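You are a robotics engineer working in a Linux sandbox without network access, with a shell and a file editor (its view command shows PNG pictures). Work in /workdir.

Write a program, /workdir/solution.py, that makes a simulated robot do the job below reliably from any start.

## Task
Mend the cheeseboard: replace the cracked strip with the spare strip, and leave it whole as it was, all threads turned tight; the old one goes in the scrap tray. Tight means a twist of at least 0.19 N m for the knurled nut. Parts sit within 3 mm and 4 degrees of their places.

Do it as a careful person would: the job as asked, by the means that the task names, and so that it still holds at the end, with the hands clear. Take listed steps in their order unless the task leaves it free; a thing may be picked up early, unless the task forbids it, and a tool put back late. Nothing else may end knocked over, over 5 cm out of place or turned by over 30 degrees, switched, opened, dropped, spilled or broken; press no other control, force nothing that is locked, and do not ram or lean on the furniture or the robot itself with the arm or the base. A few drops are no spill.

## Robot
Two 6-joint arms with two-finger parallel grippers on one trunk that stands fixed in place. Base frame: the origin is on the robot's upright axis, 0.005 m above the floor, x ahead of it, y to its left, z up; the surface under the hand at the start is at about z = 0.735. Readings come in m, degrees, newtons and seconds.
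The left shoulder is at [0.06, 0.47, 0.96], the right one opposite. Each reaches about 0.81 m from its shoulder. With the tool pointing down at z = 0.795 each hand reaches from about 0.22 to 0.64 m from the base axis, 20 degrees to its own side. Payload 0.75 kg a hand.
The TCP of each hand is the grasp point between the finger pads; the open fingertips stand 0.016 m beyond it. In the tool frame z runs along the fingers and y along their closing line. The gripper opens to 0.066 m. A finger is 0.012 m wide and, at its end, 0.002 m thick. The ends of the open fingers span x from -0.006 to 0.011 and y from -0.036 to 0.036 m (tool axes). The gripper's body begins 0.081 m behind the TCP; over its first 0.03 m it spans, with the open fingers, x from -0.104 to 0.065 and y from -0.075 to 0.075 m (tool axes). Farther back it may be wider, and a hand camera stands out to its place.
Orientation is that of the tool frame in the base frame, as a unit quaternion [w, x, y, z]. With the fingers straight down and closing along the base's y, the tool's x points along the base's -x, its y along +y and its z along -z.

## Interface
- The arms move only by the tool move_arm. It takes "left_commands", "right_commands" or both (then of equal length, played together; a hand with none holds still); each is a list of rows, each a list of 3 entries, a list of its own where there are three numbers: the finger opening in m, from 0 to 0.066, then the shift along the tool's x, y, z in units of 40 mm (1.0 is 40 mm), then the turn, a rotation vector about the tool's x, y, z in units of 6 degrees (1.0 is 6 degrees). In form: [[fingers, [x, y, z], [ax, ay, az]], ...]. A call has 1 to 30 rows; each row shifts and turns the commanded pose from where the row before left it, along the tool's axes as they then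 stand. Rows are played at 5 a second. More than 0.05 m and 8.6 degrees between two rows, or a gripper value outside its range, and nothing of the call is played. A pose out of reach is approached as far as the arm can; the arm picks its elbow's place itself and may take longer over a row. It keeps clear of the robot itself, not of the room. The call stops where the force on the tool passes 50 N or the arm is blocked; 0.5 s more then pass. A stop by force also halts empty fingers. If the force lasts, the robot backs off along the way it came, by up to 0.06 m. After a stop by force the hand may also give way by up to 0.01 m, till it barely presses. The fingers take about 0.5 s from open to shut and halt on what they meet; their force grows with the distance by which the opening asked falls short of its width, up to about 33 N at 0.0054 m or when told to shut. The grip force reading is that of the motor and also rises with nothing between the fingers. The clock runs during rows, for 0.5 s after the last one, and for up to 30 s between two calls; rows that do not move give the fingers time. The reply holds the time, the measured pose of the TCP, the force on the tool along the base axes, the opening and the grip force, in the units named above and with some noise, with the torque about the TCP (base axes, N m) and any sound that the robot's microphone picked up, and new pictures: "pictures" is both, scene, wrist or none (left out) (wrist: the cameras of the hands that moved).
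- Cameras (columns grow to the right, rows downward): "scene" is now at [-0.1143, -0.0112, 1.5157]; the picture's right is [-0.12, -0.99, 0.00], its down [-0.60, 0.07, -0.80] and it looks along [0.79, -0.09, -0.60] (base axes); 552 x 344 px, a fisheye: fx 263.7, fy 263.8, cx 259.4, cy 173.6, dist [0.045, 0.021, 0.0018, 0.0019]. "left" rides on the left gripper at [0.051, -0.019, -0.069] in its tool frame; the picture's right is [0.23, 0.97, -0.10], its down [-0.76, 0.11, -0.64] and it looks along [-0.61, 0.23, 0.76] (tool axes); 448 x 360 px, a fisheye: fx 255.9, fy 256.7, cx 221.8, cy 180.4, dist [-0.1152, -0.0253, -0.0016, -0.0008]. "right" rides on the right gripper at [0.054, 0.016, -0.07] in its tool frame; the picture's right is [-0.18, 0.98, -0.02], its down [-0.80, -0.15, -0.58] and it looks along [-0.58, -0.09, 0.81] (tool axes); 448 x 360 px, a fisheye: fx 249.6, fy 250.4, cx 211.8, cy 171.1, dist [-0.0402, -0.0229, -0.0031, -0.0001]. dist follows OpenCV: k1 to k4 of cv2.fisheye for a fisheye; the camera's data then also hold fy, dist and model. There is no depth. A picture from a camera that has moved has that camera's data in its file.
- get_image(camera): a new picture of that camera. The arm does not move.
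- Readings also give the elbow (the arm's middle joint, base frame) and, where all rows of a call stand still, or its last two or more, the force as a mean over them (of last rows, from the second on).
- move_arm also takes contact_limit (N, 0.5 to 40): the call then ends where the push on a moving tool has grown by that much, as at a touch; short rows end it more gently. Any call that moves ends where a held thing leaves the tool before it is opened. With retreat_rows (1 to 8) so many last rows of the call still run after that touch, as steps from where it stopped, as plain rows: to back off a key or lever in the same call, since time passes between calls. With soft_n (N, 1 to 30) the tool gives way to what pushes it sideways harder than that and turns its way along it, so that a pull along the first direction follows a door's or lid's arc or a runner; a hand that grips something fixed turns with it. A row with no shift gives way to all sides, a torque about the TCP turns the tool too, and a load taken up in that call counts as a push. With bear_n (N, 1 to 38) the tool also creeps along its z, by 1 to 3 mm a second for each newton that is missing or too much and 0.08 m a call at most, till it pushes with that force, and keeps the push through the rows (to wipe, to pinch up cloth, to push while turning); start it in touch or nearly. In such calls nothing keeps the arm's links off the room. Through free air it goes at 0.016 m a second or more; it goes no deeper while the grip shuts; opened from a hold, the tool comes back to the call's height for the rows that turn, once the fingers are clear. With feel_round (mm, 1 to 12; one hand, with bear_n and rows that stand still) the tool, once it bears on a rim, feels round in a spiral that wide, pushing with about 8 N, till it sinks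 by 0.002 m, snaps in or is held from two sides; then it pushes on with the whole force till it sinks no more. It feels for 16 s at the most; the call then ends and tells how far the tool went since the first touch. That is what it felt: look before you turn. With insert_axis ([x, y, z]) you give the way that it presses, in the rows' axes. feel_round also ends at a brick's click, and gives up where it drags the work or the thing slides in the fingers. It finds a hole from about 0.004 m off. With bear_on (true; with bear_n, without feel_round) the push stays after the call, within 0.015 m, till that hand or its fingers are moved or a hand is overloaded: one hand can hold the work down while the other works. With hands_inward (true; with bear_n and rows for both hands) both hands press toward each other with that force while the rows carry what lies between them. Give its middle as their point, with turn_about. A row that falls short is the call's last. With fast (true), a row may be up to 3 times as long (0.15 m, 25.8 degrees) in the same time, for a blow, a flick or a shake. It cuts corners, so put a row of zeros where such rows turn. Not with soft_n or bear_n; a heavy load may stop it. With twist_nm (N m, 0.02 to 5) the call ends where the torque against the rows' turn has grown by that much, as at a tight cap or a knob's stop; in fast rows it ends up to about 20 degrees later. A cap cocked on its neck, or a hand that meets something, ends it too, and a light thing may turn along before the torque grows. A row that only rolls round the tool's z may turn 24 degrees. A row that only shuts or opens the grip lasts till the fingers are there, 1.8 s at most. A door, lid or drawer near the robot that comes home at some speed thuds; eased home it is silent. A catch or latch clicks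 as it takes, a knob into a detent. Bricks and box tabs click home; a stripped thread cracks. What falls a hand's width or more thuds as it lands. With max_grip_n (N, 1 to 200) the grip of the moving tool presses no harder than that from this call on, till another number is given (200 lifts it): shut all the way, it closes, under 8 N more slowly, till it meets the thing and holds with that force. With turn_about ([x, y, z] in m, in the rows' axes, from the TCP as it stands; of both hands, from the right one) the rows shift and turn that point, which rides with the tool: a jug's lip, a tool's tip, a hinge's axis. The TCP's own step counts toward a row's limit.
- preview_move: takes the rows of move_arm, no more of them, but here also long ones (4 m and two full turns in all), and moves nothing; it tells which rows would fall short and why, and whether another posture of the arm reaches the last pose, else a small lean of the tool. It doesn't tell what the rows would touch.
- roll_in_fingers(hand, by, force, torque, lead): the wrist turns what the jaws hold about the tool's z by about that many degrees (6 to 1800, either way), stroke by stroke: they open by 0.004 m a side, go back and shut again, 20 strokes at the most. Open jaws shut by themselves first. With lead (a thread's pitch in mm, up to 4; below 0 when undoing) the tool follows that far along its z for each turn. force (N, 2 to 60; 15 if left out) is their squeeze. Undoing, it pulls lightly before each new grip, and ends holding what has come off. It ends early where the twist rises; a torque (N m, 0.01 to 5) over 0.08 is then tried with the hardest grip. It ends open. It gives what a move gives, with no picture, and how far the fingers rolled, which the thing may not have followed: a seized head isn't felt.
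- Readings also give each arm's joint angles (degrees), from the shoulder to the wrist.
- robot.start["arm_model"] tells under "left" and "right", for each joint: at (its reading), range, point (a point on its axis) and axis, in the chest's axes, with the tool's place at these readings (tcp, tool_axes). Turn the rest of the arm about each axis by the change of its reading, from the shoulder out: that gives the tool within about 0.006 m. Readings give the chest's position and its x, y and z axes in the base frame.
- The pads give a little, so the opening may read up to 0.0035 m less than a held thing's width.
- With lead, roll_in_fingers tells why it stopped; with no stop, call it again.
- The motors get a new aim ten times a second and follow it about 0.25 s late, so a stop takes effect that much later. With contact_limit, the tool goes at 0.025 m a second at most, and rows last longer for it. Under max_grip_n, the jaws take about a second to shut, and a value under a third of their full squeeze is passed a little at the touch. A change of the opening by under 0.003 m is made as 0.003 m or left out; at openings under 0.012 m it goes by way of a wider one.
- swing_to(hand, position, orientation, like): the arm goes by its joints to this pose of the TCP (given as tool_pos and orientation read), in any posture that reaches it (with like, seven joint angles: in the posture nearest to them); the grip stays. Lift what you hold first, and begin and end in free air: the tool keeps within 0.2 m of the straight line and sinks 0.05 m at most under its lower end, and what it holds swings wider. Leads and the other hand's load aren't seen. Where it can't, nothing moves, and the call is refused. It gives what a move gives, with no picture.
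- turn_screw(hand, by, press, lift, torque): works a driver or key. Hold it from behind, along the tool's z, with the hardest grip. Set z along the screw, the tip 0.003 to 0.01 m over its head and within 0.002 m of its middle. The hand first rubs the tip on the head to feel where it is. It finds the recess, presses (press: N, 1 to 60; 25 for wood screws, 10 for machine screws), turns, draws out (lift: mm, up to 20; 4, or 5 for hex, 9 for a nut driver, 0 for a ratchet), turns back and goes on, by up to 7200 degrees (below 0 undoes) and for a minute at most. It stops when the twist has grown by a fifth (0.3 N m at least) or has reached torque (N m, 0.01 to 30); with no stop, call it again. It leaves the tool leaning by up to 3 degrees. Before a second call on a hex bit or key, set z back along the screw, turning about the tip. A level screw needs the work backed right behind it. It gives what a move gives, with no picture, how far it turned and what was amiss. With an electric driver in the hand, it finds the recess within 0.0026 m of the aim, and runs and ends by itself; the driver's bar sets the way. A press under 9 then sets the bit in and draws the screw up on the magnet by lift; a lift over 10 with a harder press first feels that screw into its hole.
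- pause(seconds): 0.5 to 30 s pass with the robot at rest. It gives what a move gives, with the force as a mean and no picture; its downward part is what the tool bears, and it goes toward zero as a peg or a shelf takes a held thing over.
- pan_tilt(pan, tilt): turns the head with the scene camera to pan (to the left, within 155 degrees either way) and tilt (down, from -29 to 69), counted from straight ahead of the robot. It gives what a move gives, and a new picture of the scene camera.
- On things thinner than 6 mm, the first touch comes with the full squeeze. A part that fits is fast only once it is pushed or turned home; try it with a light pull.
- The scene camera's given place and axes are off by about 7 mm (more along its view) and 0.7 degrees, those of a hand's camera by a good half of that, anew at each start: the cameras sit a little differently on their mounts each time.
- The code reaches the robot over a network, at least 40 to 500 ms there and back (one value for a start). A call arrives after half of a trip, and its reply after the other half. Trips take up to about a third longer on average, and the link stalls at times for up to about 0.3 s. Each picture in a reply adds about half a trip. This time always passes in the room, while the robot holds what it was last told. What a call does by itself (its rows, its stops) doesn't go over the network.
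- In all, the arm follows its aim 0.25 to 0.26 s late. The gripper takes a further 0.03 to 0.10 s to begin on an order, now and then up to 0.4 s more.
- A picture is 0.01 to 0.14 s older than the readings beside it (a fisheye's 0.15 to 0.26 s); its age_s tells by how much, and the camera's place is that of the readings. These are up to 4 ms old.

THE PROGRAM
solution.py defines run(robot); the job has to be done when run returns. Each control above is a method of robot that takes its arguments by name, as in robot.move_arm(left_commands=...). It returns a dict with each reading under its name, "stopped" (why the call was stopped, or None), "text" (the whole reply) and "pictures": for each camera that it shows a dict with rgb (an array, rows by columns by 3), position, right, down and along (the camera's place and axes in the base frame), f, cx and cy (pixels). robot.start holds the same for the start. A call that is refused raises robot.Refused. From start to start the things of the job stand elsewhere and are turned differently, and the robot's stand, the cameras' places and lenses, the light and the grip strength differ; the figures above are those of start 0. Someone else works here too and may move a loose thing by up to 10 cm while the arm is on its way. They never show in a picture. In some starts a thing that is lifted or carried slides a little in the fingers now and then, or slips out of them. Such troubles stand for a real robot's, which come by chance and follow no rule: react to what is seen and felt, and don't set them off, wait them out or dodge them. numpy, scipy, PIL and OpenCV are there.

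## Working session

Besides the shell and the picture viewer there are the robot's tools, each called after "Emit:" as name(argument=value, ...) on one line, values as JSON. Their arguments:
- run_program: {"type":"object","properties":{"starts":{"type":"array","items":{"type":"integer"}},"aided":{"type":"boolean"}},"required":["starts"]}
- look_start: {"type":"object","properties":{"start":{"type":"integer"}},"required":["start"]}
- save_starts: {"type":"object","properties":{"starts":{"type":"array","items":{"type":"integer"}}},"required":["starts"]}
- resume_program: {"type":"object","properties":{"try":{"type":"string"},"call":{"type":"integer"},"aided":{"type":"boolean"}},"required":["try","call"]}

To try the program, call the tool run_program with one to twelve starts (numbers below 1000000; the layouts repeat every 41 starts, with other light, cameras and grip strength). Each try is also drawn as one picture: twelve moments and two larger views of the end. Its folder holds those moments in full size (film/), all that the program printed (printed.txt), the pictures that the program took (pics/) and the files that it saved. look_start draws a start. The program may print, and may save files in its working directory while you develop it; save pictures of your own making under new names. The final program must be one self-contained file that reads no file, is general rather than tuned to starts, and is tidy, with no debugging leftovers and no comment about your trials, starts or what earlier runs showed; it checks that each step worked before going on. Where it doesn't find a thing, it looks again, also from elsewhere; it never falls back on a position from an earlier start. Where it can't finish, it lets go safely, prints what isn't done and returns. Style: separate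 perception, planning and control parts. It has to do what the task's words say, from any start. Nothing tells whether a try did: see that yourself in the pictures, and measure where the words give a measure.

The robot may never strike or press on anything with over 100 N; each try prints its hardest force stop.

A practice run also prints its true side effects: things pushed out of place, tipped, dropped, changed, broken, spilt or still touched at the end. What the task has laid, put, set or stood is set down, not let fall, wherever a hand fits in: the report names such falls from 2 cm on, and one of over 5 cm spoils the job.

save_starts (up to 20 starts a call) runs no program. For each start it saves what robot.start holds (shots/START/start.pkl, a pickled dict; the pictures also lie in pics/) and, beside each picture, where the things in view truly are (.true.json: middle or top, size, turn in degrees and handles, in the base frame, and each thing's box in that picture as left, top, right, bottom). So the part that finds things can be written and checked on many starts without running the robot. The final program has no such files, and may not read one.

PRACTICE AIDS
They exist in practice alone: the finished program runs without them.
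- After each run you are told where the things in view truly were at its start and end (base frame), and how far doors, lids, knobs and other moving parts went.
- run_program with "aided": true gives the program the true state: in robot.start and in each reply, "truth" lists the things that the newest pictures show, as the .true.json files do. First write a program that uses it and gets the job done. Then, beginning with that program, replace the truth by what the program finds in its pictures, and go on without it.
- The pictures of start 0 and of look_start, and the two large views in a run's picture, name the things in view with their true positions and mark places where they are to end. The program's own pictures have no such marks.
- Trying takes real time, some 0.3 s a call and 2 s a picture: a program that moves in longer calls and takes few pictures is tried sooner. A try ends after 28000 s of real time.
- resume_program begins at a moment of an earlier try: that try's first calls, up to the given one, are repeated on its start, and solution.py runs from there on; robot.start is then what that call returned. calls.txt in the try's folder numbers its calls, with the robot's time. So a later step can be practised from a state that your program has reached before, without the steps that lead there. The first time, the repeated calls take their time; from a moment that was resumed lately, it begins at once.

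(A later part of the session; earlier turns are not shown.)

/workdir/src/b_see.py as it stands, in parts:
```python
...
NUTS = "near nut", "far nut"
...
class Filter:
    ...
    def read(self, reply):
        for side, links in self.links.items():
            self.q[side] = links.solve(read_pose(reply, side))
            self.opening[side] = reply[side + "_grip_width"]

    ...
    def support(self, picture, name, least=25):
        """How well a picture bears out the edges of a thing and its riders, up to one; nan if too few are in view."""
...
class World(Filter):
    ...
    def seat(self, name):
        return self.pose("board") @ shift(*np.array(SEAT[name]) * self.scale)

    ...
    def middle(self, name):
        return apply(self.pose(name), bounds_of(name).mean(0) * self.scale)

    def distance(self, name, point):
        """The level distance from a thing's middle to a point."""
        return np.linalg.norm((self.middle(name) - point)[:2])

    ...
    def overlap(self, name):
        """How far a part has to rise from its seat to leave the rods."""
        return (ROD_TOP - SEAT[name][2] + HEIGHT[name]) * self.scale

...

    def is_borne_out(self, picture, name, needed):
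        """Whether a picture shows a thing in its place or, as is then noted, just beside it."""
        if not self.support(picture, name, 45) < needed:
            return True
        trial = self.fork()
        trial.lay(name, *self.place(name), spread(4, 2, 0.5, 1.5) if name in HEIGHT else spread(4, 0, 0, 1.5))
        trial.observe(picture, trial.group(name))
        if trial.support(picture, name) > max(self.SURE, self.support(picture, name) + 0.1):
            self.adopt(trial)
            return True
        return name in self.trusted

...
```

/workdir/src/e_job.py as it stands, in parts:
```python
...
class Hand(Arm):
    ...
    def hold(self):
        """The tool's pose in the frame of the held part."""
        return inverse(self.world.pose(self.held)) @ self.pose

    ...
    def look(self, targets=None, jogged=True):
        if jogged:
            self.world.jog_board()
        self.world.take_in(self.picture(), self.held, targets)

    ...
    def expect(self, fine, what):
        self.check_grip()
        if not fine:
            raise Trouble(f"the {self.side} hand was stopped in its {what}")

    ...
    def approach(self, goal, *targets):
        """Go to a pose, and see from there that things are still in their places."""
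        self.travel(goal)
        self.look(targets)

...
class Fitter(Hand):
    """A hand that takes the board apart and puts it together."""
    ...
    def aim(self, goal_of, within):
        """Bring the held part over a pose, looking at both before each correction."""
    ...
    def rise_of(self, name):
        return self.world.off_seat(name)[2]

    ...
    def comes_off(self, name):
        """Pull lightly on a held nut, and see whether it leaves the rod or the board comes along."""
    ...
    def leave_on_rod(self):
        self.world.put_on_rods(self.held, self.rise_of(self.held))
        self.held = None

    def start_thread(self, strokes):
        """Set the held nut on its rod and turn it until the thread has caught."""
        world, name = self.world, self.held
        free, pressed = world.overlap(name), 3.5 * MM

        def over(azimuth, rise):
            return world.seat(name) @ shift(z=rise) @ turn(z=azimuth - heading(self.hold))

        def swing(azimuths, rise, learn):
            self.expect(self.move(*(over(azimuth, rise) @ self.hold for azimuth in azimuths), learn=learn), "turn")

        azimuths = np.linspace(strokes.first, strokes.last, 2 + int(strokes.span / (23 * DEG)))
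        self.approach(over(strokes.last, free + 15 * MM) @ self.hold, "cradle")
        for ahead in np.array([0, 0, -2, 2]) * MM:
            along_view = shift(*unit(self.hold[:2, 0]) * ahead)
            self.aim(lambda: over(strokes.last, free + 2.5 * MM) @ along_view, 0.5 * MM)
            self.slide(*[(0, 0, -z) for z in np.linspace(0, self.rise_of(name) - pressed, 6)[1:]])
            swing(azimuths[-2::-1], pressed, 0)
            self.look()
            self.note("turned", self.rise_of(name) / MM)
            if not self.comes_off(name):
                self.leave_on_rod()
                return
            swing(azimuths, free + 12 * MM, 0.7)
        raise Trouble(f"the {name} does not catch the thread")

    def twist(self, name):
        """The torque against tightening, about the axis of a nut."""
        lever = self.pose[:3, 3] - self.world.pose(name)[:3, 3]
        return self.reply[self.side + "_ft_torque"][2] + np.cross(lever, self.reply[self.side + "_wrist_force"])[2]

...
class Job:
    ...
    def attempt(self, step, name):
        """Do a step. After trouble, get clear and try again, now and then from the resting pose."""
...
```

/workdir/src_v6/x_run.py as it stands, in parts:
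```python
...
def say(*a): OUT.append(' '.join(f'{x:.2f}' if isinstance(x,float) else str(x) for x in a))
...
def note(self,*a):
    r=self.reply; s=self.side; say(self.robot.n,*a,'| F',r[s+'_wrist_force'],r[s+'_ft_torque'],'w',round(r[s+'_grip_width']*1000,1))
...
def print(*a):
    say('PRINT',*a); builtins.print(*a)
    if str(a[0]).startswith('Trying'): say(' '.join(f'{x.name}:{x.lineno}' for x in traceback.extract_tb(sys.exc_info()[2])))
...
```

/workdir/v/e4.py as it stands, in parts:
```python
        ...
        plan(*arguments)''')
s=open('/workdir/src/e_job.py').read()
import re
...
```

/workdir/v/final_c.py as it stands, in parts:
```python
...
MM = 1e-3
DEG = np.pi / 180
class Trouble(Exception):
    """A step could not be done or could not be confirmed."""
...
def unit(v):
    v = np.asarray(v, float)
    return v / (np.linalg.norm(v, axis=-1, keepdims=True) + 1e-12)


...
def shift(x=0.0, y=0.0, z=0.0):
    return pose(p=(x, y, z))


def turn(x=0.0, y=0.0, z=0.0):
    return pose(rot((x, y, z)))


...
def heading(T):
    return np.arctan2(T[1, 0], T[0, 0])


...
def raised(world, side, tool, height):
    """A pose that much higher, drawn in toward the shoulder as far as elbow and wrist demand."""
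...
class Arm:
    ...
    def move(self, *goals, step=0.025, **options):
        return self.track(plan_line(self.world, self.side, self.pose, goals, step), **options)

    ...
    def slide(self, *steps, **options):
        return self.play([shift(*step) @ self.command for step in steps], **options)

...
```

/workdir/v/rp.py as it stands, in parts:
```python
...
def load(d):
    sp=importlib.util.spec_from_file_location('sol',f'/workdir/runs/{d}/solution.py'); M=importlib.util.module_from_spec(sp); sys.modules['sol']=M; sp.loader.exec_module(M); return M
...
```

View /workdir/runs/051_start197/film.png

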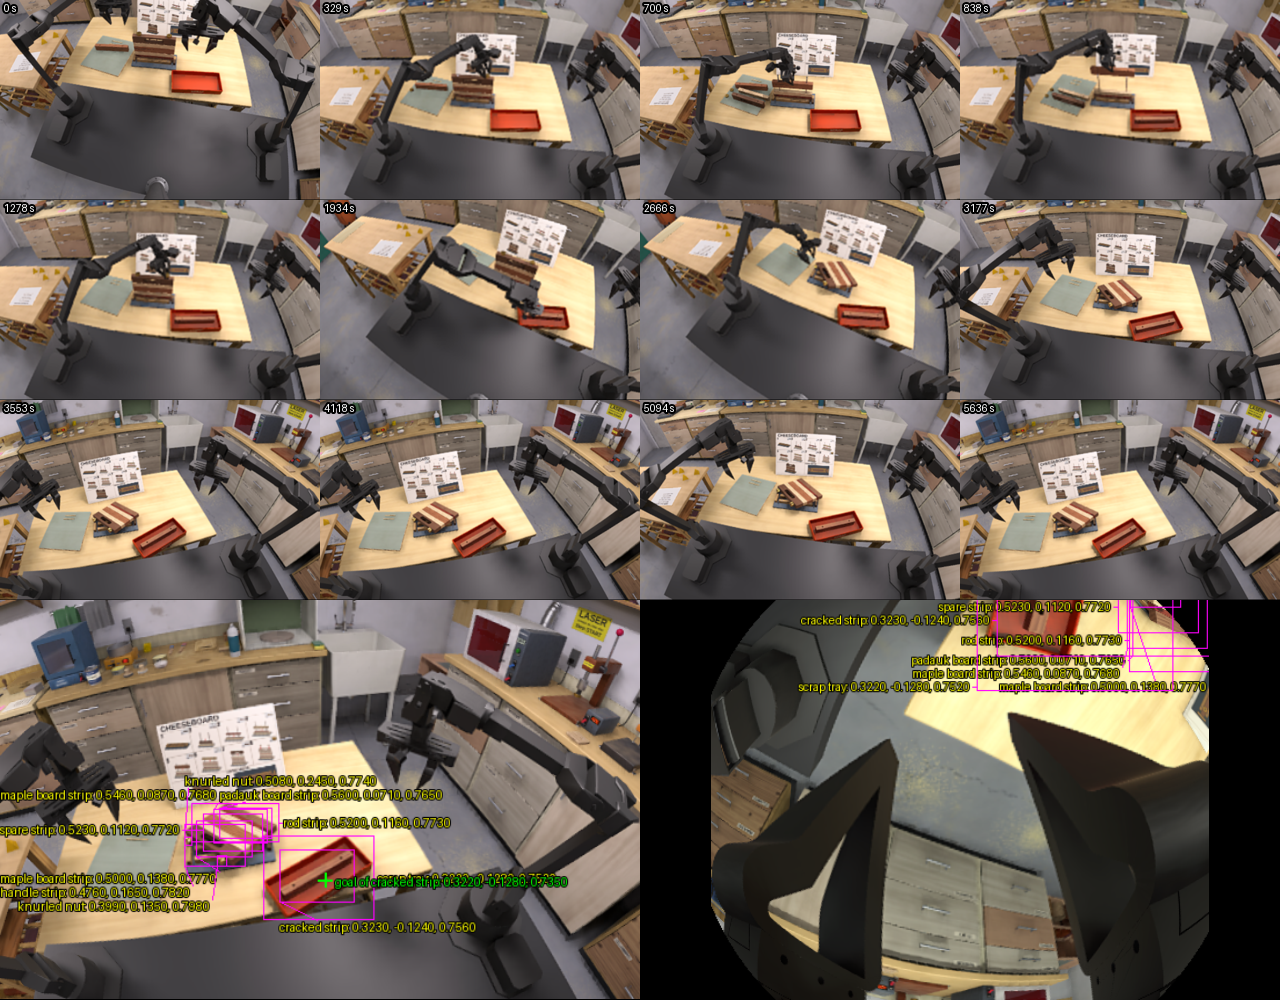

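```bash
cd /workdir; cp -r src src_v7; python - <<'E'
import glob,json,os
fs=sorted(glob.glob('runs/051_start197/pics/*.json'),key=lambda f:int(os.path.basename(f).split('_')[0]))
print(len(fs))
out=[]
for f in fs:
    n=int(os.path.basename(f).split('_')[0]); j=json.load(open(f))
    if 700<n<1330: out.append(f"{os.path.basename(f)[:-5].replace('_left','')}:{','.join(str(round(x*1000)) for x in j['position'])}")
print(' '.join(out))
E
```

```text
576
701:422,23,1007 703:422,23,1007 705:423,23,1008 709:494,141,999 713:496,143,1004 715:497,144,1006 717:497,145,1008 720:421,23,1001 722:422,23,1005 724:424,22,1017 726:424,22,1018 728:423,21,1017 730:424,22,1016 733:499,150,1004 738:499,150,1009 740:499,150,1012 743:426,22,1012 747:498,148,1004 755:497,148,1011 758:427,22,1010 760:424,20,1005 762:424,14,999 764:422,9,994 766:424,12,988 768:425,8,978 772:486,155,969 780:483,154,976 794:415,129,1102 798:310,-14,833 801:218,15,922 804:280,106,1008 807:346,125,862 810:289,116,835 814:375,88,1104 817:224,300,1094 821:402,23,867 824:281,110,837 827:218,-5,858 830:309,-74,887 833_scene:-126,14,1496 836:415,131,1108 840:299,2,834 843:283,107,1009 846:402,37,884 849:305,119,834 852:240,6,882 856:377,89,1104 859:225,300,1092 863:330,-5,836 866:217,72,922 869:281,-80,854 874_scene:-142,34,1485 877:416,130,1107 881:310,-29,833 884:220,-2,921 887:283,106,1009 890:334,131,838 893:329,81,839 897:376,88,1097 901:418,18,885 904:322,114,862 907:227,-15,865 910:223,301,1092 913:227,58,885 916:199,-21,882 920_scene:-121,-18,1505 923:418,132,1106 928:313,-26,834 931:288,-67,854 935:282,106,1009 938:531,250,1056 941:381,235,1035 944:375,184,1035 947:489,124,1056 951:393,182,1074 956:497,132,1104 959:431,264,1072 962:428,264,1032 964:429,263,996 967:428,263,1002 970:402,10,1032 974:485,107,1087 983:476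,105,1108 986:345,83,1009 989:421,85,1104 992:288,277,1091 996:434,98,1106 999:293,-10,859 1002:233,-30,881 1005:301,71,1010 1008:306,198,874 1011:299,140,872 1014:395,54,1104 1017:313,244,860 1020:287,138,834 1023:243,266,1090 1027:397,28,888 1030:296,111,837 1033:230,-1,884 1036:329,-71,885 1039_scene:-126,14,1496 1042:476,105,1105 1045:346,82,1007 1048:422,86,1103 1051:287,276,1092 1054:433,97,1105 1058:307,-12,833 1061:300,71,1009 1065:565,375,859 1068:505,366,833 1073:396,54,1103 1077:582,328,834 1080:438,339,834 1083:244,266,1093 1086:300,160,873 1089:308,100,848 1092_scene:-142,34,1485 1095:480,108,1104 1098:345,82,1007 1101:421,85,1104 1104:285,277,1093 1107:433,96,1104 1111:318,-36,833 1114:225,31,894 1117:147,-116,919 1120:301,70,1010 1124:554,350,846 1127:500,355,846 1132:395,54,1102 1135:295,200,860 1138:299,143,834 1141:242,267,1092 1144:316,162,872 1147:312,104,873 1150_scene:-121,-18,1505 1153:476,106,1106 1156:344,83,1008 1159:423,85,1104 1162:285,276,1091 1165:433,97,1105 1169:316,-24,835 1172:291,-66,856 1176:300,72,1006 1180:623,282,884 1183:521,367,833 1188:397,54,1102 1191:317,121,864 1194:222,-9,865 1197:242,266,1092 1201:317,-8,854 1204:223,108,894 1207:148,-39,920 1211:321,-53,883 1218:476,106,1106 1221:344,82,1008 1224:422,84,1103 1227:285,276,1091 1230:433,97,1105 1235:268,-39,853 1238:227,19,894 1241:300,73,1006 1244:306,192,873 1247:297,136,873 1250:394,53,1105 1253:292,200,860 1256:296,142,834 1259:242,266,1092 1263:394,27,888 1266:295,109,836 1269:230,-4,884 1272:327,-71,887 1275_scene:-126,14,1496 1278:477,105,1106 1281:345,81,1006 1284:421,86,1106 1287:285,276,1092 1290:433,96,1104 1294:314,-32,833 1297:219,36,894 1300:300,73,1009 1304:563,343,884 1307:518,363,832 1311:395,54,1104 1315:551,350,846 1318:498,353,846 1321:244,266,1091 1325:307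,162,873 1328:303,105,874
```

```bash
cd /workdir && python - <<'E'
import cv2, numpy as np, json, glob, os
fs=sorted(glob.glob('runs/051_start197/pics/*.json'),key=lambda f:int(os.path.basename(f).split('_')[0]))
print(' '.join(f"{os.path.basename(f)[:-5].replace('_left','')}:{','.join(str(round(x*1000)) for x in json.load(open(f))['position'])}" for f in fs if 640<int(os.path.basename(f).split('_')[0])<702))
ns=[701,705,709,713,717,720,724,730,733,740,743,747,755,758,762,768,772,780,951,956,959,967,970,974]
ims=[]
for n in ns:
    im=cv2.resize(cv2.imread(f'runs/051_start197/pics/{n:03d}_left.png'),(336,270),interpolation=cv2.INTER_AREA)
    cv2.putText(im,str(n),(10,30),0,0.9,(0,255,255),2); ims.append(im)
cv2.imwrite('v/m.png',np.vstack([np.hstack(ims[i:i+6]) for i in range(0,24,6)]))
E
```

```text
648:515,199,1026 658:513,198,1026 666:428,220,1026 682:437,248,1022 686:350,581,881 689:349,580,839 691:351,579,805 694:351,579,819 697:420,24,1022 699:424,26,1008 701:422,23,1007
```

View /workdir/v/m.png

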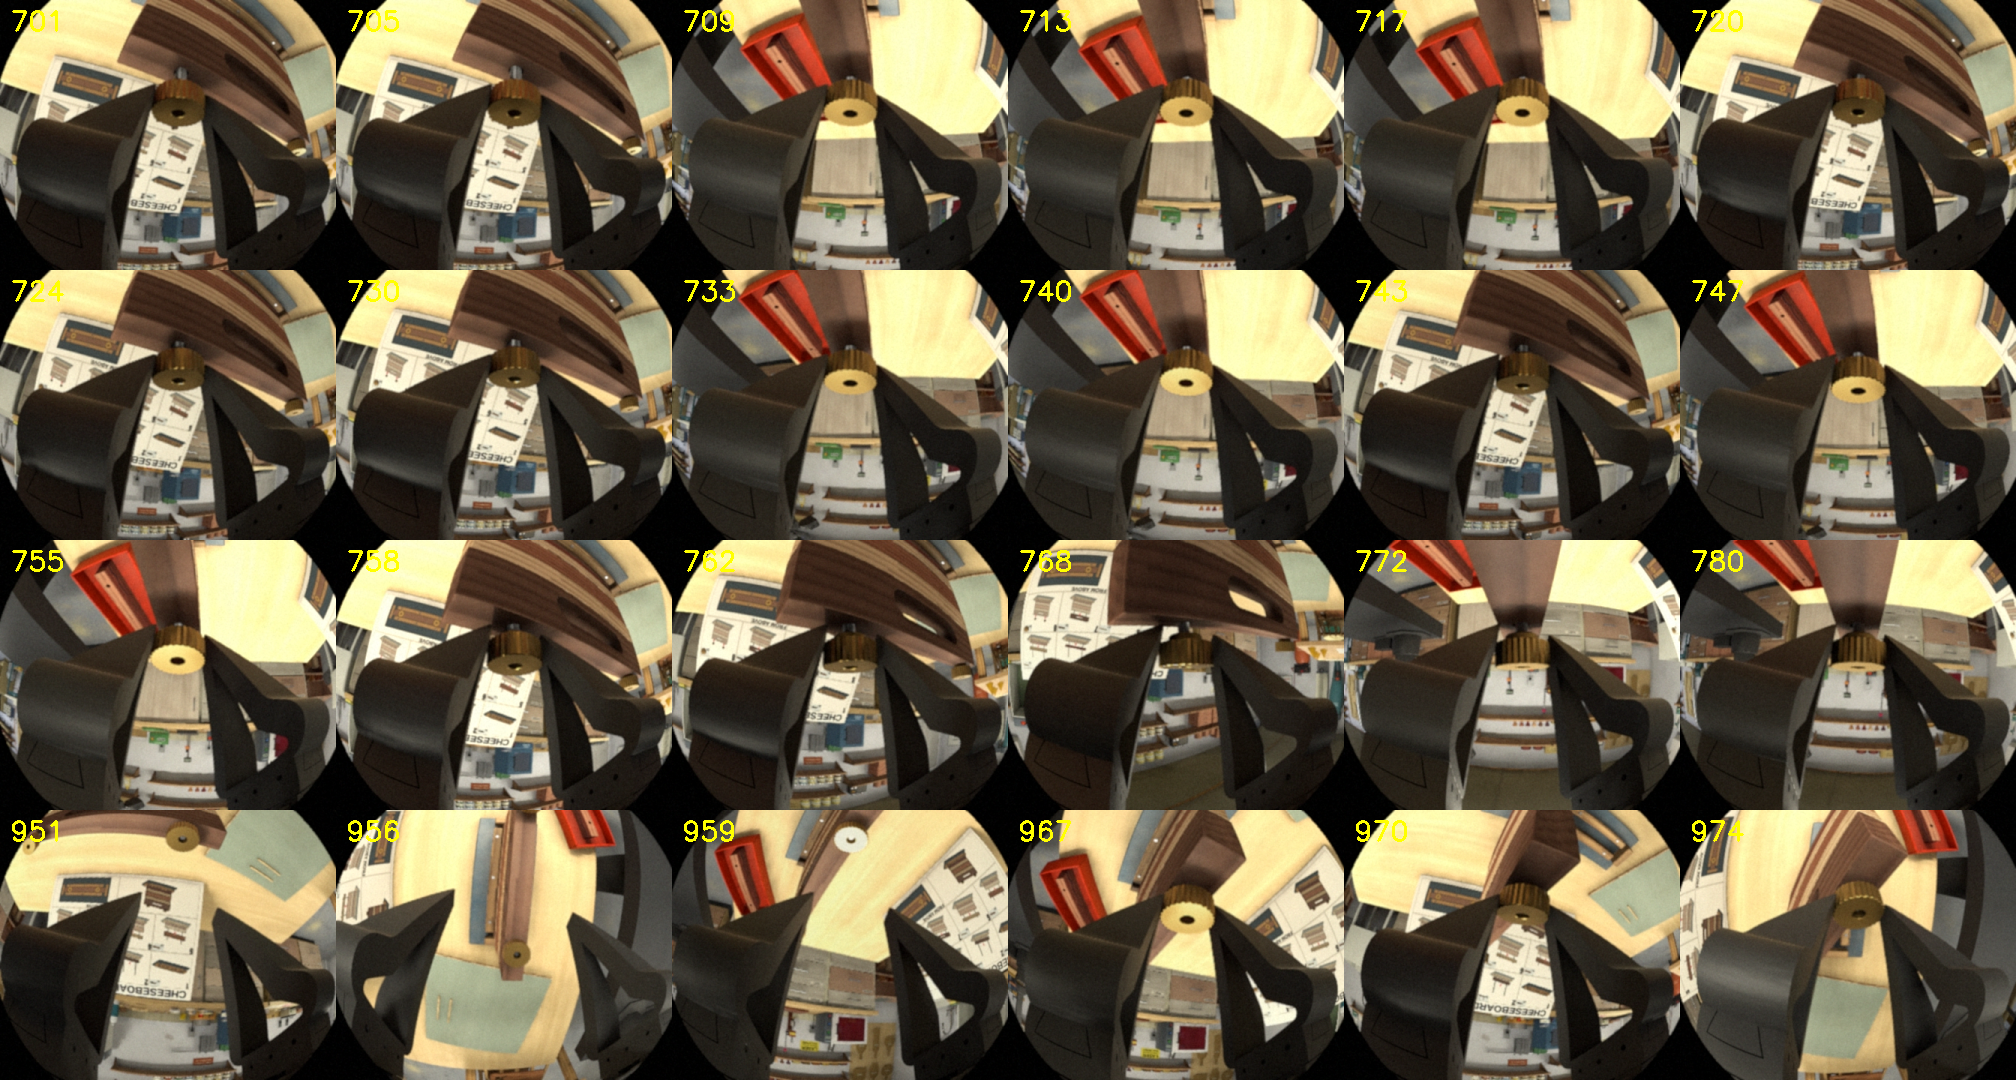

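```bash
cd /workdir && python - <<'E'
import cv2, numpy as np, json, glob, os
ns=[697,705,709,713,715,717,720,722,724,733,738,740]
ims=[]
for n in ns:
    im=cv2.resize(cv2.imread(f'runs/051_start197/pics/{n:03d}_left.png')[20:190,150:330],None,fx=2.6,fy=2.6,interpolation=cv2.INTER_CUBIC)
    im=(255*(im/255.)**0.6).astype(np.uint8)
    cv2.putText(im,str(n),(10,30),0,0.9,(0,255,255),2); ims.append(im)
cv2.imwrite('v/m.png',np.vstack([np.hstack(ims[i:i+4]) for i in range(0,12,4)]))
E
python - <<'E'
import glob,re
# pull tests in dev runs: last reading of each test, for fitting
import collections
rows=[]
for f in sorted(glob.glob('/workdir/runs/0[2-4]*/out.txt')):
    step=None; cur=None
    for l in open(f):
        if l.startswith('=== step'): step=' '.join(l.split()[3:6])
        m=re.match(r'(\d+) pull (\d+) rise (\S+) seen (\S+) hand (\S+) \| F \[(.*?)\]',l)
        if m:
            if m[2]=='0': cur=[f.split('/')[-2],step,float(m[3]),[]]; rows.append(cur)
            cur[3].append((round(float(m[4]),1),round(float(m[5]),1)))
fit=[r for r in rows if r[1] and r[1].startswith('fit')]
print(len(rows),len(fit),collections.Counter(len(r[3]) for r in fit))
for r in fit:
    if len(r[3])>=3 or r[3][-1][0]>10: print(r)
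E
```

```text
Traceback (most recent call last):
  File "<stdin>", line 12, in <module>
TypeError: 'NoneType' object is not subscriptable
```

View /workdir/v/m.png

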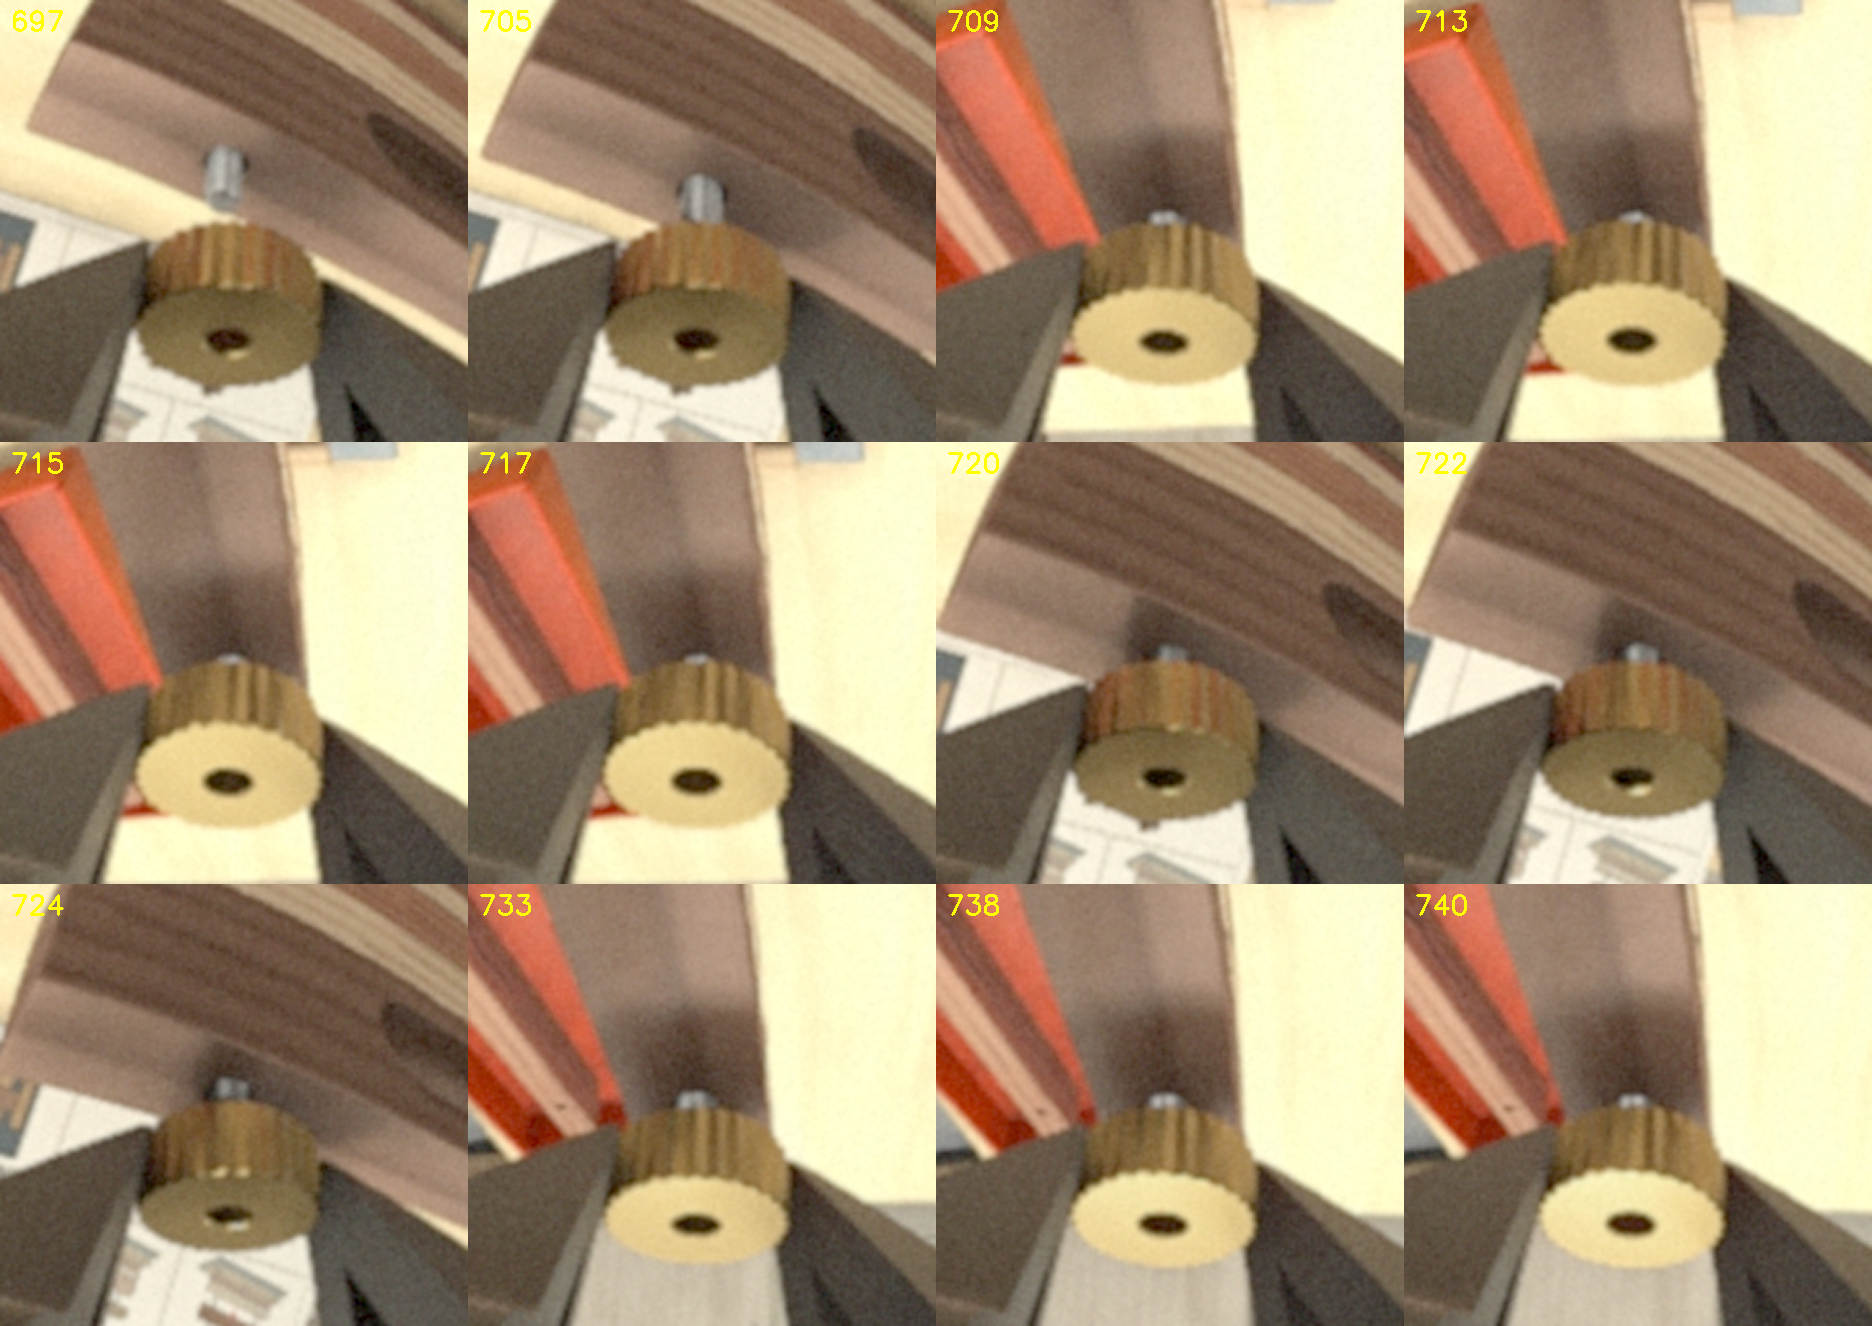

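```bash
cd /workdir && cat > v/pulls.py <<'E'
import glob,re,collections,pickle
rows=[]
for f in sorted(glob.glob('/workdir/runs/0[2-4]*/out.txt')):
    step=None; cur=None; last=-99
    for l in open(f):
        if l.startswith('=== step'): step=' '.join(l.split()[3:6])
        m=re.match(r'(\d+) pull (\d+) rise (\S+) seen (\S+) hand (\S+) \| F \[(.*?)\]',l)
        if m:
            if int(m[1])-last>3: cur=[f.split('/')[-2],step,float(m[3]),[],[]]; rows.append(cur)
            last=int(m[1]); cur[3].append((round(float(m[4]),1),round(float(m[5]),1))); cur[4].append(last)
pickle.dump(rows,open('/workdir/v/pulls.pkl','wb'))
if __name__=='__main__':
    fit=[r for r in rows if r[1] and r[1].startswith('fit')]
    print(len(rows),len(fit),collections.Counter(len(r[3]) for r in fit),collections.Counter(r[0][:3] for r in fit))
    for r in fit:
        if len(r[3])>=3 or r[3][-1][0]-r[2]>2.5: print(r[:4])
    un=[r for r in rows if r not in fit]
    print('unscrew, stays on:',[(r[0][:3]+r[0][9:],r[2],r[3]) for r in un if r[3][-1][0]<11.3][:25])
E
python v/pulls.py | cut -c1-1500; cat v/of.py | head -40 | cut -c1-200; ls v/*.py *.py | tr '\n' ' '
```

```text
337 92 Counter({1: 88, 2: 4}) Counter({'025': 28, '035': 22, '027': 16, '040': 14, '028': 12})
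['025_start41', 'fit_nut far nut', 14.23, [(19.3, 5.0)]]
['025_start41', 'fit_nut far nut', 14.47, [(19.1, 5.0)]]
['025_start41', 'fit_nut far nut', 17.09, [(25.9, 8.1)]]
['025_start41', 'fit_nut far nut', 20.43, [(31.4, 11.3)]]
['025_start41', 'fit_nut far nut', 16.56, [(40.0, 23.6)]]
['025_start41', 'fit_nut far nut', 17.82, [(23.8, 5.6)]]
['025_start41', 'fit_nut far nut', 21.11, [(28.3, 6.9)]]
['025_start41', 'fit_nut far nut', 16.65, [(41.7, 24.9)]]
['025_start41', 'fit_nut far nut', 9.74, [(18.8, 6.4)]]
['025_start41', 'fit_nut far nut', 9.34, [(15.3, 5.9)]]
['025_start41', 'fit_nut far nut', 13.74, [(20.9, 9.0)]]
['040_start143', 'fit_nut far nut', 11.73, [(17.0, 5.1)]]
['040_start143', 'fit_nut far nut', 11.71, [(14.1, 4.4), (19.0, 6.9)]]
['040_start143', 'fit_nut far nut', 11.85, [(20.0, 7.9)]]
['040_start143', 'fit_nut far nut', 11.98, [(18.4, 5.9)]]
['040_start147', 'fit_nut far nut', 12.26, [(18.7, 5.7)]]
['040_start147', 'fit_nut far nut', 12.05, [(15.8, 3.1), (18.1, 5.2)]]
['040_start147', 'fit_nut far nut', 11.73, [(18.5, 6.7)]]
['040_start147', 'fit_nut far nut', 7.99, [(17.4, 8.8)]]
unscrew, stays on: [('02541', 6.13, [(6.2, 3.7)]), ('02551', 6.92, [(7.5, 4.4)]), ('02551', 6.93, [(7.0, 5.6)]), ('02561', 6.27, [(6.2, 5.3)]), ('02565', 6.73, [(6.6, 3.3)]), ('02576', 6.92, [(7.2, 5.5)]), ('02576', 6.92, [(7.6, 6.3)]), ('02741', 6.09, [(6.2, 5.3)]), ('02761', 6.04, [(5.5, 5.8)]), ('02765', 6.75, [(7.2, 3.0)]), ('02776', 6.92, [(7.6, 3.6)]), ('02776', 6.93, [(7.6, 4.2)]), ('028102', 6.14, [(5.7, 5.4)]), ('028106', 6.76, [(6.6, 4.1)]), ('028117', 6.92, [(7.5, 4.9)]), ('028117', 6.93, [(7.3, 3.0)]), ('02882', 6.0, [(5.6, 6.9)]), ('02882', 6.08, [(6.6, 8.0)]), ('03548', 6.52, [(7.6, 4.8)]), ('03548', 6.3, [(6.6, 3.9)]), ('03548', 6.54, [(7.5, 3.2), (7.4, 5.2)]),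 ('03555', 6.66, [(7.1, 3.2)]), ('03555', 6.66, [(6.7, 3.6)]), ('03555', 6.66, [(7.2, 3.9)]), ('03557', 6.62, [(7.4, 3.9)])]
"""offline: state of RUN at a step, then a search in the picture of a call"""
import sys,os,pickle,time; sys.path.insert(0,'/workdir/src')
import x_run; from x_run import *
def setup(d,step):
    log=pickle.load(open(f'/workdir/runs/{d}/log.pkl','rb')); ch=pickle.load(open(f'/workdir/runs/{d}/checks.pkl','rb'))
    class R: start=pickle.load(open('/workdir/shots/0/start.pkl','rb')); Refused=Exception
    CUR[0]=Rec(R); J=Job(CUR[0]); restore(J,pickle.loads(ch[step])[1]); os.chdir('/workdir/v/tmp')
    base=pickle.loads(ch[min(ch)])[1]['n']
    return J,lambda n:log[n-base][2]
if __name__=='__main__':
    J,rep=setup('028_start82',7)
    for n in (451,454):
        W=J.world.fork(); W.lose('maple'); W.upset.add('maple'); W.read(rep(n)); t=time.time(); OUT.clear()
        print(W.search(Picture('left',rep(n)['pictures']['left']),'maple',.48),time.time()-t); builtins.print('\n'.join(OUT[:-1]))
dev.py exp1.py exp2.py geomfit.py hand.py jt.py kin.py lagfit.py lg.py mock.py mont.py plate.py plate2.py replay.py rmock.py solution.py strokes.py truth.py v/b9.py v/bare.py v/by.py v/cal.py v/crop.py v/cv.py v/d78.py v/d82.py v/d9.py v/d91.py v/dm.py v/dr.py v/drift.py v/drift2.py v/drift3.py v/drift4.py v/drift5.py v/drift6.py v/e1.py v/e2.py v/e3.py v/e4.py v/ed.py v/ent.py v/ev.py v/ff.py v/fg.py v/final_a.py v/final_b.py v/final_c.py v/fs.py v/gb.py v/gl.py v/lag2.py v/lag3.py v/lag4.py v/mo.py v/mont.py v/mv.py v/nb.py v/nb2.py v/ns.py v/ns2.py v/ns3.py v/nv.py v/of.py v/p55.py v/pulls.py v/r239.py v/rch.py v/rd.py v/rl.py v/rp.py v/rr.py v/rt.py v/s1.py v/s2.py v/s3.py v/s4.py v/s5.py v/s6.py v/s7.py v/s8.py v/sl.py v/sl2.py v/sl3.py v/sl4.py v/sl5.py v/th.py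 v/tw.py v/ups.py vis0.py 
```

```bash
cd /workdir && sed -n 812,926p src/b_see.py; sed -n 76,101p src/b_see.py; sed -n 249,267p src/b_see.py
```

```text
            yield trial, weight / most * (1 - 0.05 * bool(face) - 0.5 * upset * self.distance(name, point))

    def find_nut(self, picture, name, needed):
        """A nut can roll far, and from afar it shows by the colour of its brass rather than by its edges."""
        trial, last = self.fork(), self.middle(name)
        trial.observe(picture)
        lens, moves = trial.pose(picture.camera + " lens"), np.mgrid[-80:81, -80:81, :1].reshape(3, -1).T * 4 * MM
        points = moves + (*last[:2], trial["bench"][0] + 11 * MM)
        points[:, 2] += np.select([trial.is_over(ground, points) for ground in LEVEL], [*LEVEL.values()]) * self.scale
        scores = picture.gleam(apply(inverse(lens), points), NUT_RADIUS) * (1 - 1.5 * np.linalg.norm(moves, axis=1))
        for other in trial.known:
            back, beyond = np.linalg.inv(trial.sized(other)), (points - lens[:3, 3]) * (other in trial.loose_parts())
            for solid in trial.things[other].solids:
                scores[solid.hides(apply(back, lens[:3, 3]), apply(back, points + beyond))] = 0
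        scores[apply(inverse(trial.pose("cradle")), points)[:, 1] > LEAFLET[1]] = 0
        for point in self.mistaken + [trial.middle(other) for other in trial.known if other in NUTS]:
            scores[np.linalg.norm(points - point, axis=1) < 16 * MM] = 0
        trial.lay(name, points[scores.argmax()], 0, 0, spread(4, 2, 1, 1))
        if trial.is_on_rods(name, 0):
            trial.put_on_rods(name, THREAD)
        return (scores.max(), trial) if scores.max() > needed - self.LEAST else (0.0, None)

    def find(self, picture, name, tiles, needed):
        """Search some tiles of the bench for a lost thing; give the best score and the estimate that has it."""
        if name in NUTS:
            return self.find_nut(picture, name, needed)
        best = 0.0, None
        for trial, favour in self.guesses(picture, name, tiles):
            trial.observe(picture, trial.group(name), wide=picture.camera != "scene")
            in_view = picture.shows(trial.drawn(picture, {name: Block(*bounds_of(name)).lines})[1]).mean()
            support = trial.support(picture, name) * min(1, 2 * in_view)
            if support > needed and support * favour > best[0] and not trial.is_false(picture, name):
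                best = support * favour, trial
        return best

    def spot(self, picture, needed):
        """Search a picture of the whole bench for the lost things; tell which ones now have a rough place.

        Nuts and the mat hardly show from so far away. The mat is taken to be somewhere under the spare strip.
        """
        trial = self.fork()
        trial.admit(picture)
        trial.observe(picture)
        tiles = list(itertools.product(np.arange(0.27, 0.65, self.TILE), np.arange(-0.42, 0.6, self.TILE)))
        for name in [name for name in self.things if name in self.lost - {"mat", *NUTS}]:
            trial = trial.find(picture, name, tiles, needed)[1] or trial
        if "mat" in self.lost and "spare" in self.lost - trial.lost:
            trial.lay("mat", *trial.place("spare")[:2], 0, spread())
        spotted = self.lost - trial.lost
        for name in [name for name in self.things if name in spotted]:
            self.lose(name, trial)
        return spotted

    def doubt_neighbours(self, picture, name):
        """A part that has moved may have pushed others. Give all the parts near it that are not in their places."""
        trial = self.fork()
        trial.observe(picture)
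        near = [other for other in self.loose_parts() if self.distance(other, self.middle(name)) < 0.22]
        for other in near:
            if other not in self.lost and trial.support(picture, other) < self.FAIR:
                self.miss(other)
        return [other for other in near if other in self.lost]

    def search(self, picture, name, needed):
        """Search a hand's picture for a lost thing round its last place."""
        self.admit(picture)
        last = {other: self.middle(other) for other in (self.doubt_neighbours(picture, name) if name in self.upset else [name])}
        tiles = np.array(list(itertools.product((-0.5, 0.5), repeat=2))) * self.TILE
        while finds := [self.find(picture, other, last[other][:2] + tiles, needed) for other in last if other in self.lost]:
            _, trial = max(finds, key=lambda found: found[0])
            if trial is None:
                break
            self.adopt(trial)
        self.trusted |= {other for other in last.keys() - self.lost if self.distance(other, last[other]) < 5 * MM}

    def needs_close_look(self, name):
        """Whether a part has been found again, but from too far away to tell which way up it is."""
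        return name in self.upset - self.lost and (name in NUTS or name == "handle" and self.face(name) % 2)

    def try_face(self, name, sights, face, yaw, lean=0.0):
        """Fit a part in one way of resting to some readings with close pictures; give a rank, the support and the fit.

        A nut that is upside down also has the edges of an upright one, so that face is given a lead.
        A leaning one is freer to suit any edges, so it has to do better.
        """
        trial, supports = self.fork(), []
        sd = spread(5, 3, 12, 1) if lean else spread(4, 1, 1, 15 if name in NUTS else 2)
        trial.lay(name, self.middle(name), yaw, face, sd)
        trial.mean[trial.index[name][3]] = lean
        for reply, picture in sights:
            trial.read(reply)
            trial.admit(picture)
            trial.observe(picture, [other for other in trial.known if other != name])
            trial.observe(picture, [name])
            supports.append(trial.support(picture, name))
        self.dbg(face, yaw, supports, trial, name)
        support = np.nan_to_num(supports, nan=self.POOR).mean() - 0.08 * bool(lean)
        return support + 0.1 * (face == 2), support, trial

    def tell_face(self, name, sights):
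        """Find how a part rests from close pictures; tell whether they show it at all."""
        nut, yaw = name in NUTS, self.place(name)[1]
        ways = [(0, 0), (2, 0), *((1, k * 30 * DEG) for k in range(12))] if nut else [(1, yaw), (3, yaw)]
        results = [self.try_face(name, sights, *way) for way in ways]
        if nut and max(result[1] for result in results) < self.SURE:
            leaning = itertools.product((0, 2), np.arange(0, 180, 45) * DEG, (-35 * DEG, 35 * DEG))
            results += [self.try_face(name, sights, *way) for way in leaning]
        _, support, trial = max(results, key=lambda result: result[0])
        if support < self.LEAST or trial.is_buried(name):
            return False
        self.adopt(trial)
        self.upset.discard(name)
        self.trusted.add(name)
        return True

class Drum:
    """An upright cylinder on the x axis."""

    def __init__(self, x, radius, low, high, count):
        self.x, self.radius, self.low, self.high = x, radius, low, high
        self.rims = [circle(x, z, radius, count) for z in (high, low)]

    def edges(self, eye):
        bearing = np.arctan2(eye[1], eye[0] - self.x)
        opening = np.arccos(min(1, self.radius / np.hypot(eye[1], eye[0] - self.x)))
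        lines = self.rims[:1 if unit(eye - (self.x, 0, self.low))[2] > 0.45 else 2]
        for a in (bearing - opening, bearing + opening) if opening > 1 else ():
            x, y = self.x + self.radius * np.cos(a), self.radius * np.sin(a)
            lines.append(segment((x, y, self.low), (x, y, self.high), int((self.high - self.low) / (4 * MM))))
        return np.vstack(lines)

    def hides(self, eye, points):
        ray, p = eye - points + 1e-12, points[:, :2] - (self.x, 0)
        a, b = (ray[:, :2] ** 2).sum(1), (p * ray[:, :2]).sum(1)
        square = b * b - a * ((p * p).sum(1) - (self.radius - 1e-5) ** 2)
        root = np.sqrt(np.maximum(square, 0))
        t0, t1 = (self.low - points[:, 2]) / ray[:, 2], (self.high - 1e-6 - points[:, 2]) / ray[:, 2]
        enter = np.maximum((-b - root) / a, np.minimum(t0, t1))
        leave = np.minimum((-b + root) / a, np.maximum(t0, t1))
        return (square > 0) & (leave > np.maximum(enter, 0.005)) & (enter < 1)

    def covered_by(self, solids):
        """A mask of what some solids cover. Each comes with the way from the camera's frame into its own."""
        rays = self.rays()
        mask = np.zeros(rays.shape[:2], np.uint8)
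        for back, solid in solids:
            mask |= solid.hides(back[:3, 3], apply(back, 2 * rays.reshape(-1, 3))).reshape(mask.shape)
        return cv2.dilate(cv2.resize(mask, self.usable.shape[::-1]), np.ones((7, 7))) > 0

    def mask_fingers(self, tool_in_camera, opening):
        mask = np.zeros(self.usable.shape, np.uint8)
        share = np.linspace(0, 1, 9)[:, None, None, None]
        for corners in finger_corners(opening):
            for group in ((0, 1, 2, 3, 4, 5, 10), (4, 5, 6, 7, 8, 9, 10)):
                c = corners[list(group)]
                filled = (c[None, :, None] * share + c[None, None] * (1 - share)).reshape(-1, 3)
                uv = self.project(apply(tool_in_camera, filled))
                cv2.fillConvexPoly(mask, cv2.convexHull(uv.round().astype(np.int32)), 1)
        self.usable[cv2.dilate(mask, np.ones((7, 7))) > 0] = 0
```

```bash
cd /workdir && python - <<'E'
import sys
sys.path.insert(0,'/workdir/v'); from ed import sub
s=open('src/e_job.py').read()
a=s.index("    def start_thread(self"); b=s.index("    def twist(self")
s=s[:a]+'''    def start_thread(self, strokes):
        """Set the held nut on its rod and turn it until the thread has caught.

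        A nut that seems to come off again is turned back and pulled once more, with the camera on another side.
        """
        world, name = self.world, self.held
        free, pressed = world.overlap(name), 3.5 * MM

        def over(azimuth, rise):
            return world.seat(name) @ shift(z=rise) @ turn(z=azimuth - heading(self.hold))

        azimuths = np.linspace(strokes.first, strokes.last, 2 + int(strokes.span / (23 * DEG)))
        self.approach(over(strokes.last, free + 15 * MM) @ self.hold, "cradle")
        for ahead in np.array([0, 0, -2, 2]) * MM:
            along_view = shift(*unit(self.hold[:2, 0]) * ahead)
            self.aim(lambda: over(strokes.last, free + 2.5 * MM) @ along_view, 0.5 * MM)
            for stroke in (azimuths[-2::-1], azimuths[1:]):
                self.slide(*[(0, 0, -z) for z in np.linspace(0, self.rise_of(name) - pressed, 6)[1:]])
                self.expect(self.move(*(over(azimuth, pressed) @ self.hold for azimuth in stroke), learn=0), "turn")
                self.look()
                self.note("turned", self.rise_of(name) / MM)
                if not self.comes_off(name):
                    self.leave_on_rod()
                    return
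        raise Trouble(f"the {name} does not catch the thread")

'''+s[b:]
open('src/e_job.py','w').write(s)
sub('b_see.py','''        if not self.support(picture, name, 45) < needed:
            return True
''','''        if name in NUTS and any(self.distance(other, self.middle(name)) < 8 * MM
                                for other in self.known if other in NUTS and other != name):
            return False
        if not self.support(picture, name, 45) < needed:
            return True
''')
s=open('src/b_see.py').read()
s=s.replace('''        if name in NUTS and any(self.distance(other, self.middle(name)) < 8 * MM
                                for other in self.known if other in NUTS and other != name):
            return False
''','''        if name in NUTS and self.nuts_coincide():
            return False
''')
s=s.replace('''    def is_borne_out(self''','''    def nuts_coincide(self):
        """Whether one nut has been taken for the other."""
        return set(NUTS) <= set(self.known) and np.linalg.norm(np.subtract(*map(self.middle, NUTS))) < 11 * MM

    def is_borne_out(self''')
open('src/b_see.py','w').write(s)
E
cat > src/x_thr.py <<'E'
FORCE=[None]
_co=Fitter.comes_off; _aim=Fitter.aim
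def co(s,name):
    if FORCE[0]=='false':
        FORCE[0]=None; say('FORCED false verdict')
        s.move(raised(s.world,s.side,s.pose,8*MM),step=0.003,learn=0); s.slide((0,0,3*MM)); s.slide((0,0,3*MM)); s.slide((0,0,3*MM))
        return True
    v=_co(s,name); say('VERDICT',name,v); return v
def aim_(s,goal_of,within):
    if FORCE[0]=='miss':
        FORCE[0]='off'; say('FORCED miss')
        return _aim(s,lambda:shift(x=3.5*MM)@goal_of(),2*within)
    return _aim(s,goal_of,within)
_mv=Fitter.move
def mv(s,*g,**k):
    if FORCE[0]=='off' and len(g)>2:
        FORCE[0]=None; g=[shift(x=3.5*MM)@T for T in g]
    return _mv(s,*g,**k)
Fitter.comes_off=co; Fitter.aim=aim_; Fitter.move=mv
def experiment(J,i):
    if i==3:
        for name,mode in (('near nut','miss'),('far nut','false')):
            say('EXP',name,mode); FORCE[0]=mode
            J.attempt(J.fit_nut,name)
        return True
E
./b.sh x_thr.py; diff src_v7/b_see.py src/b_see.py
```

```text
962a963,966
>     def nuts_coincide(self):
>         """Whether one nut has been taken for the other."""
>         return set(NUTS) <= set(self.known) and np.linalg.norm(np.subtract(*map(self.middle, NUTS))) < 11 * MM
> 
964a969,970
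>         if name in NUTS and self.nuts_coincide():
>             return False
```

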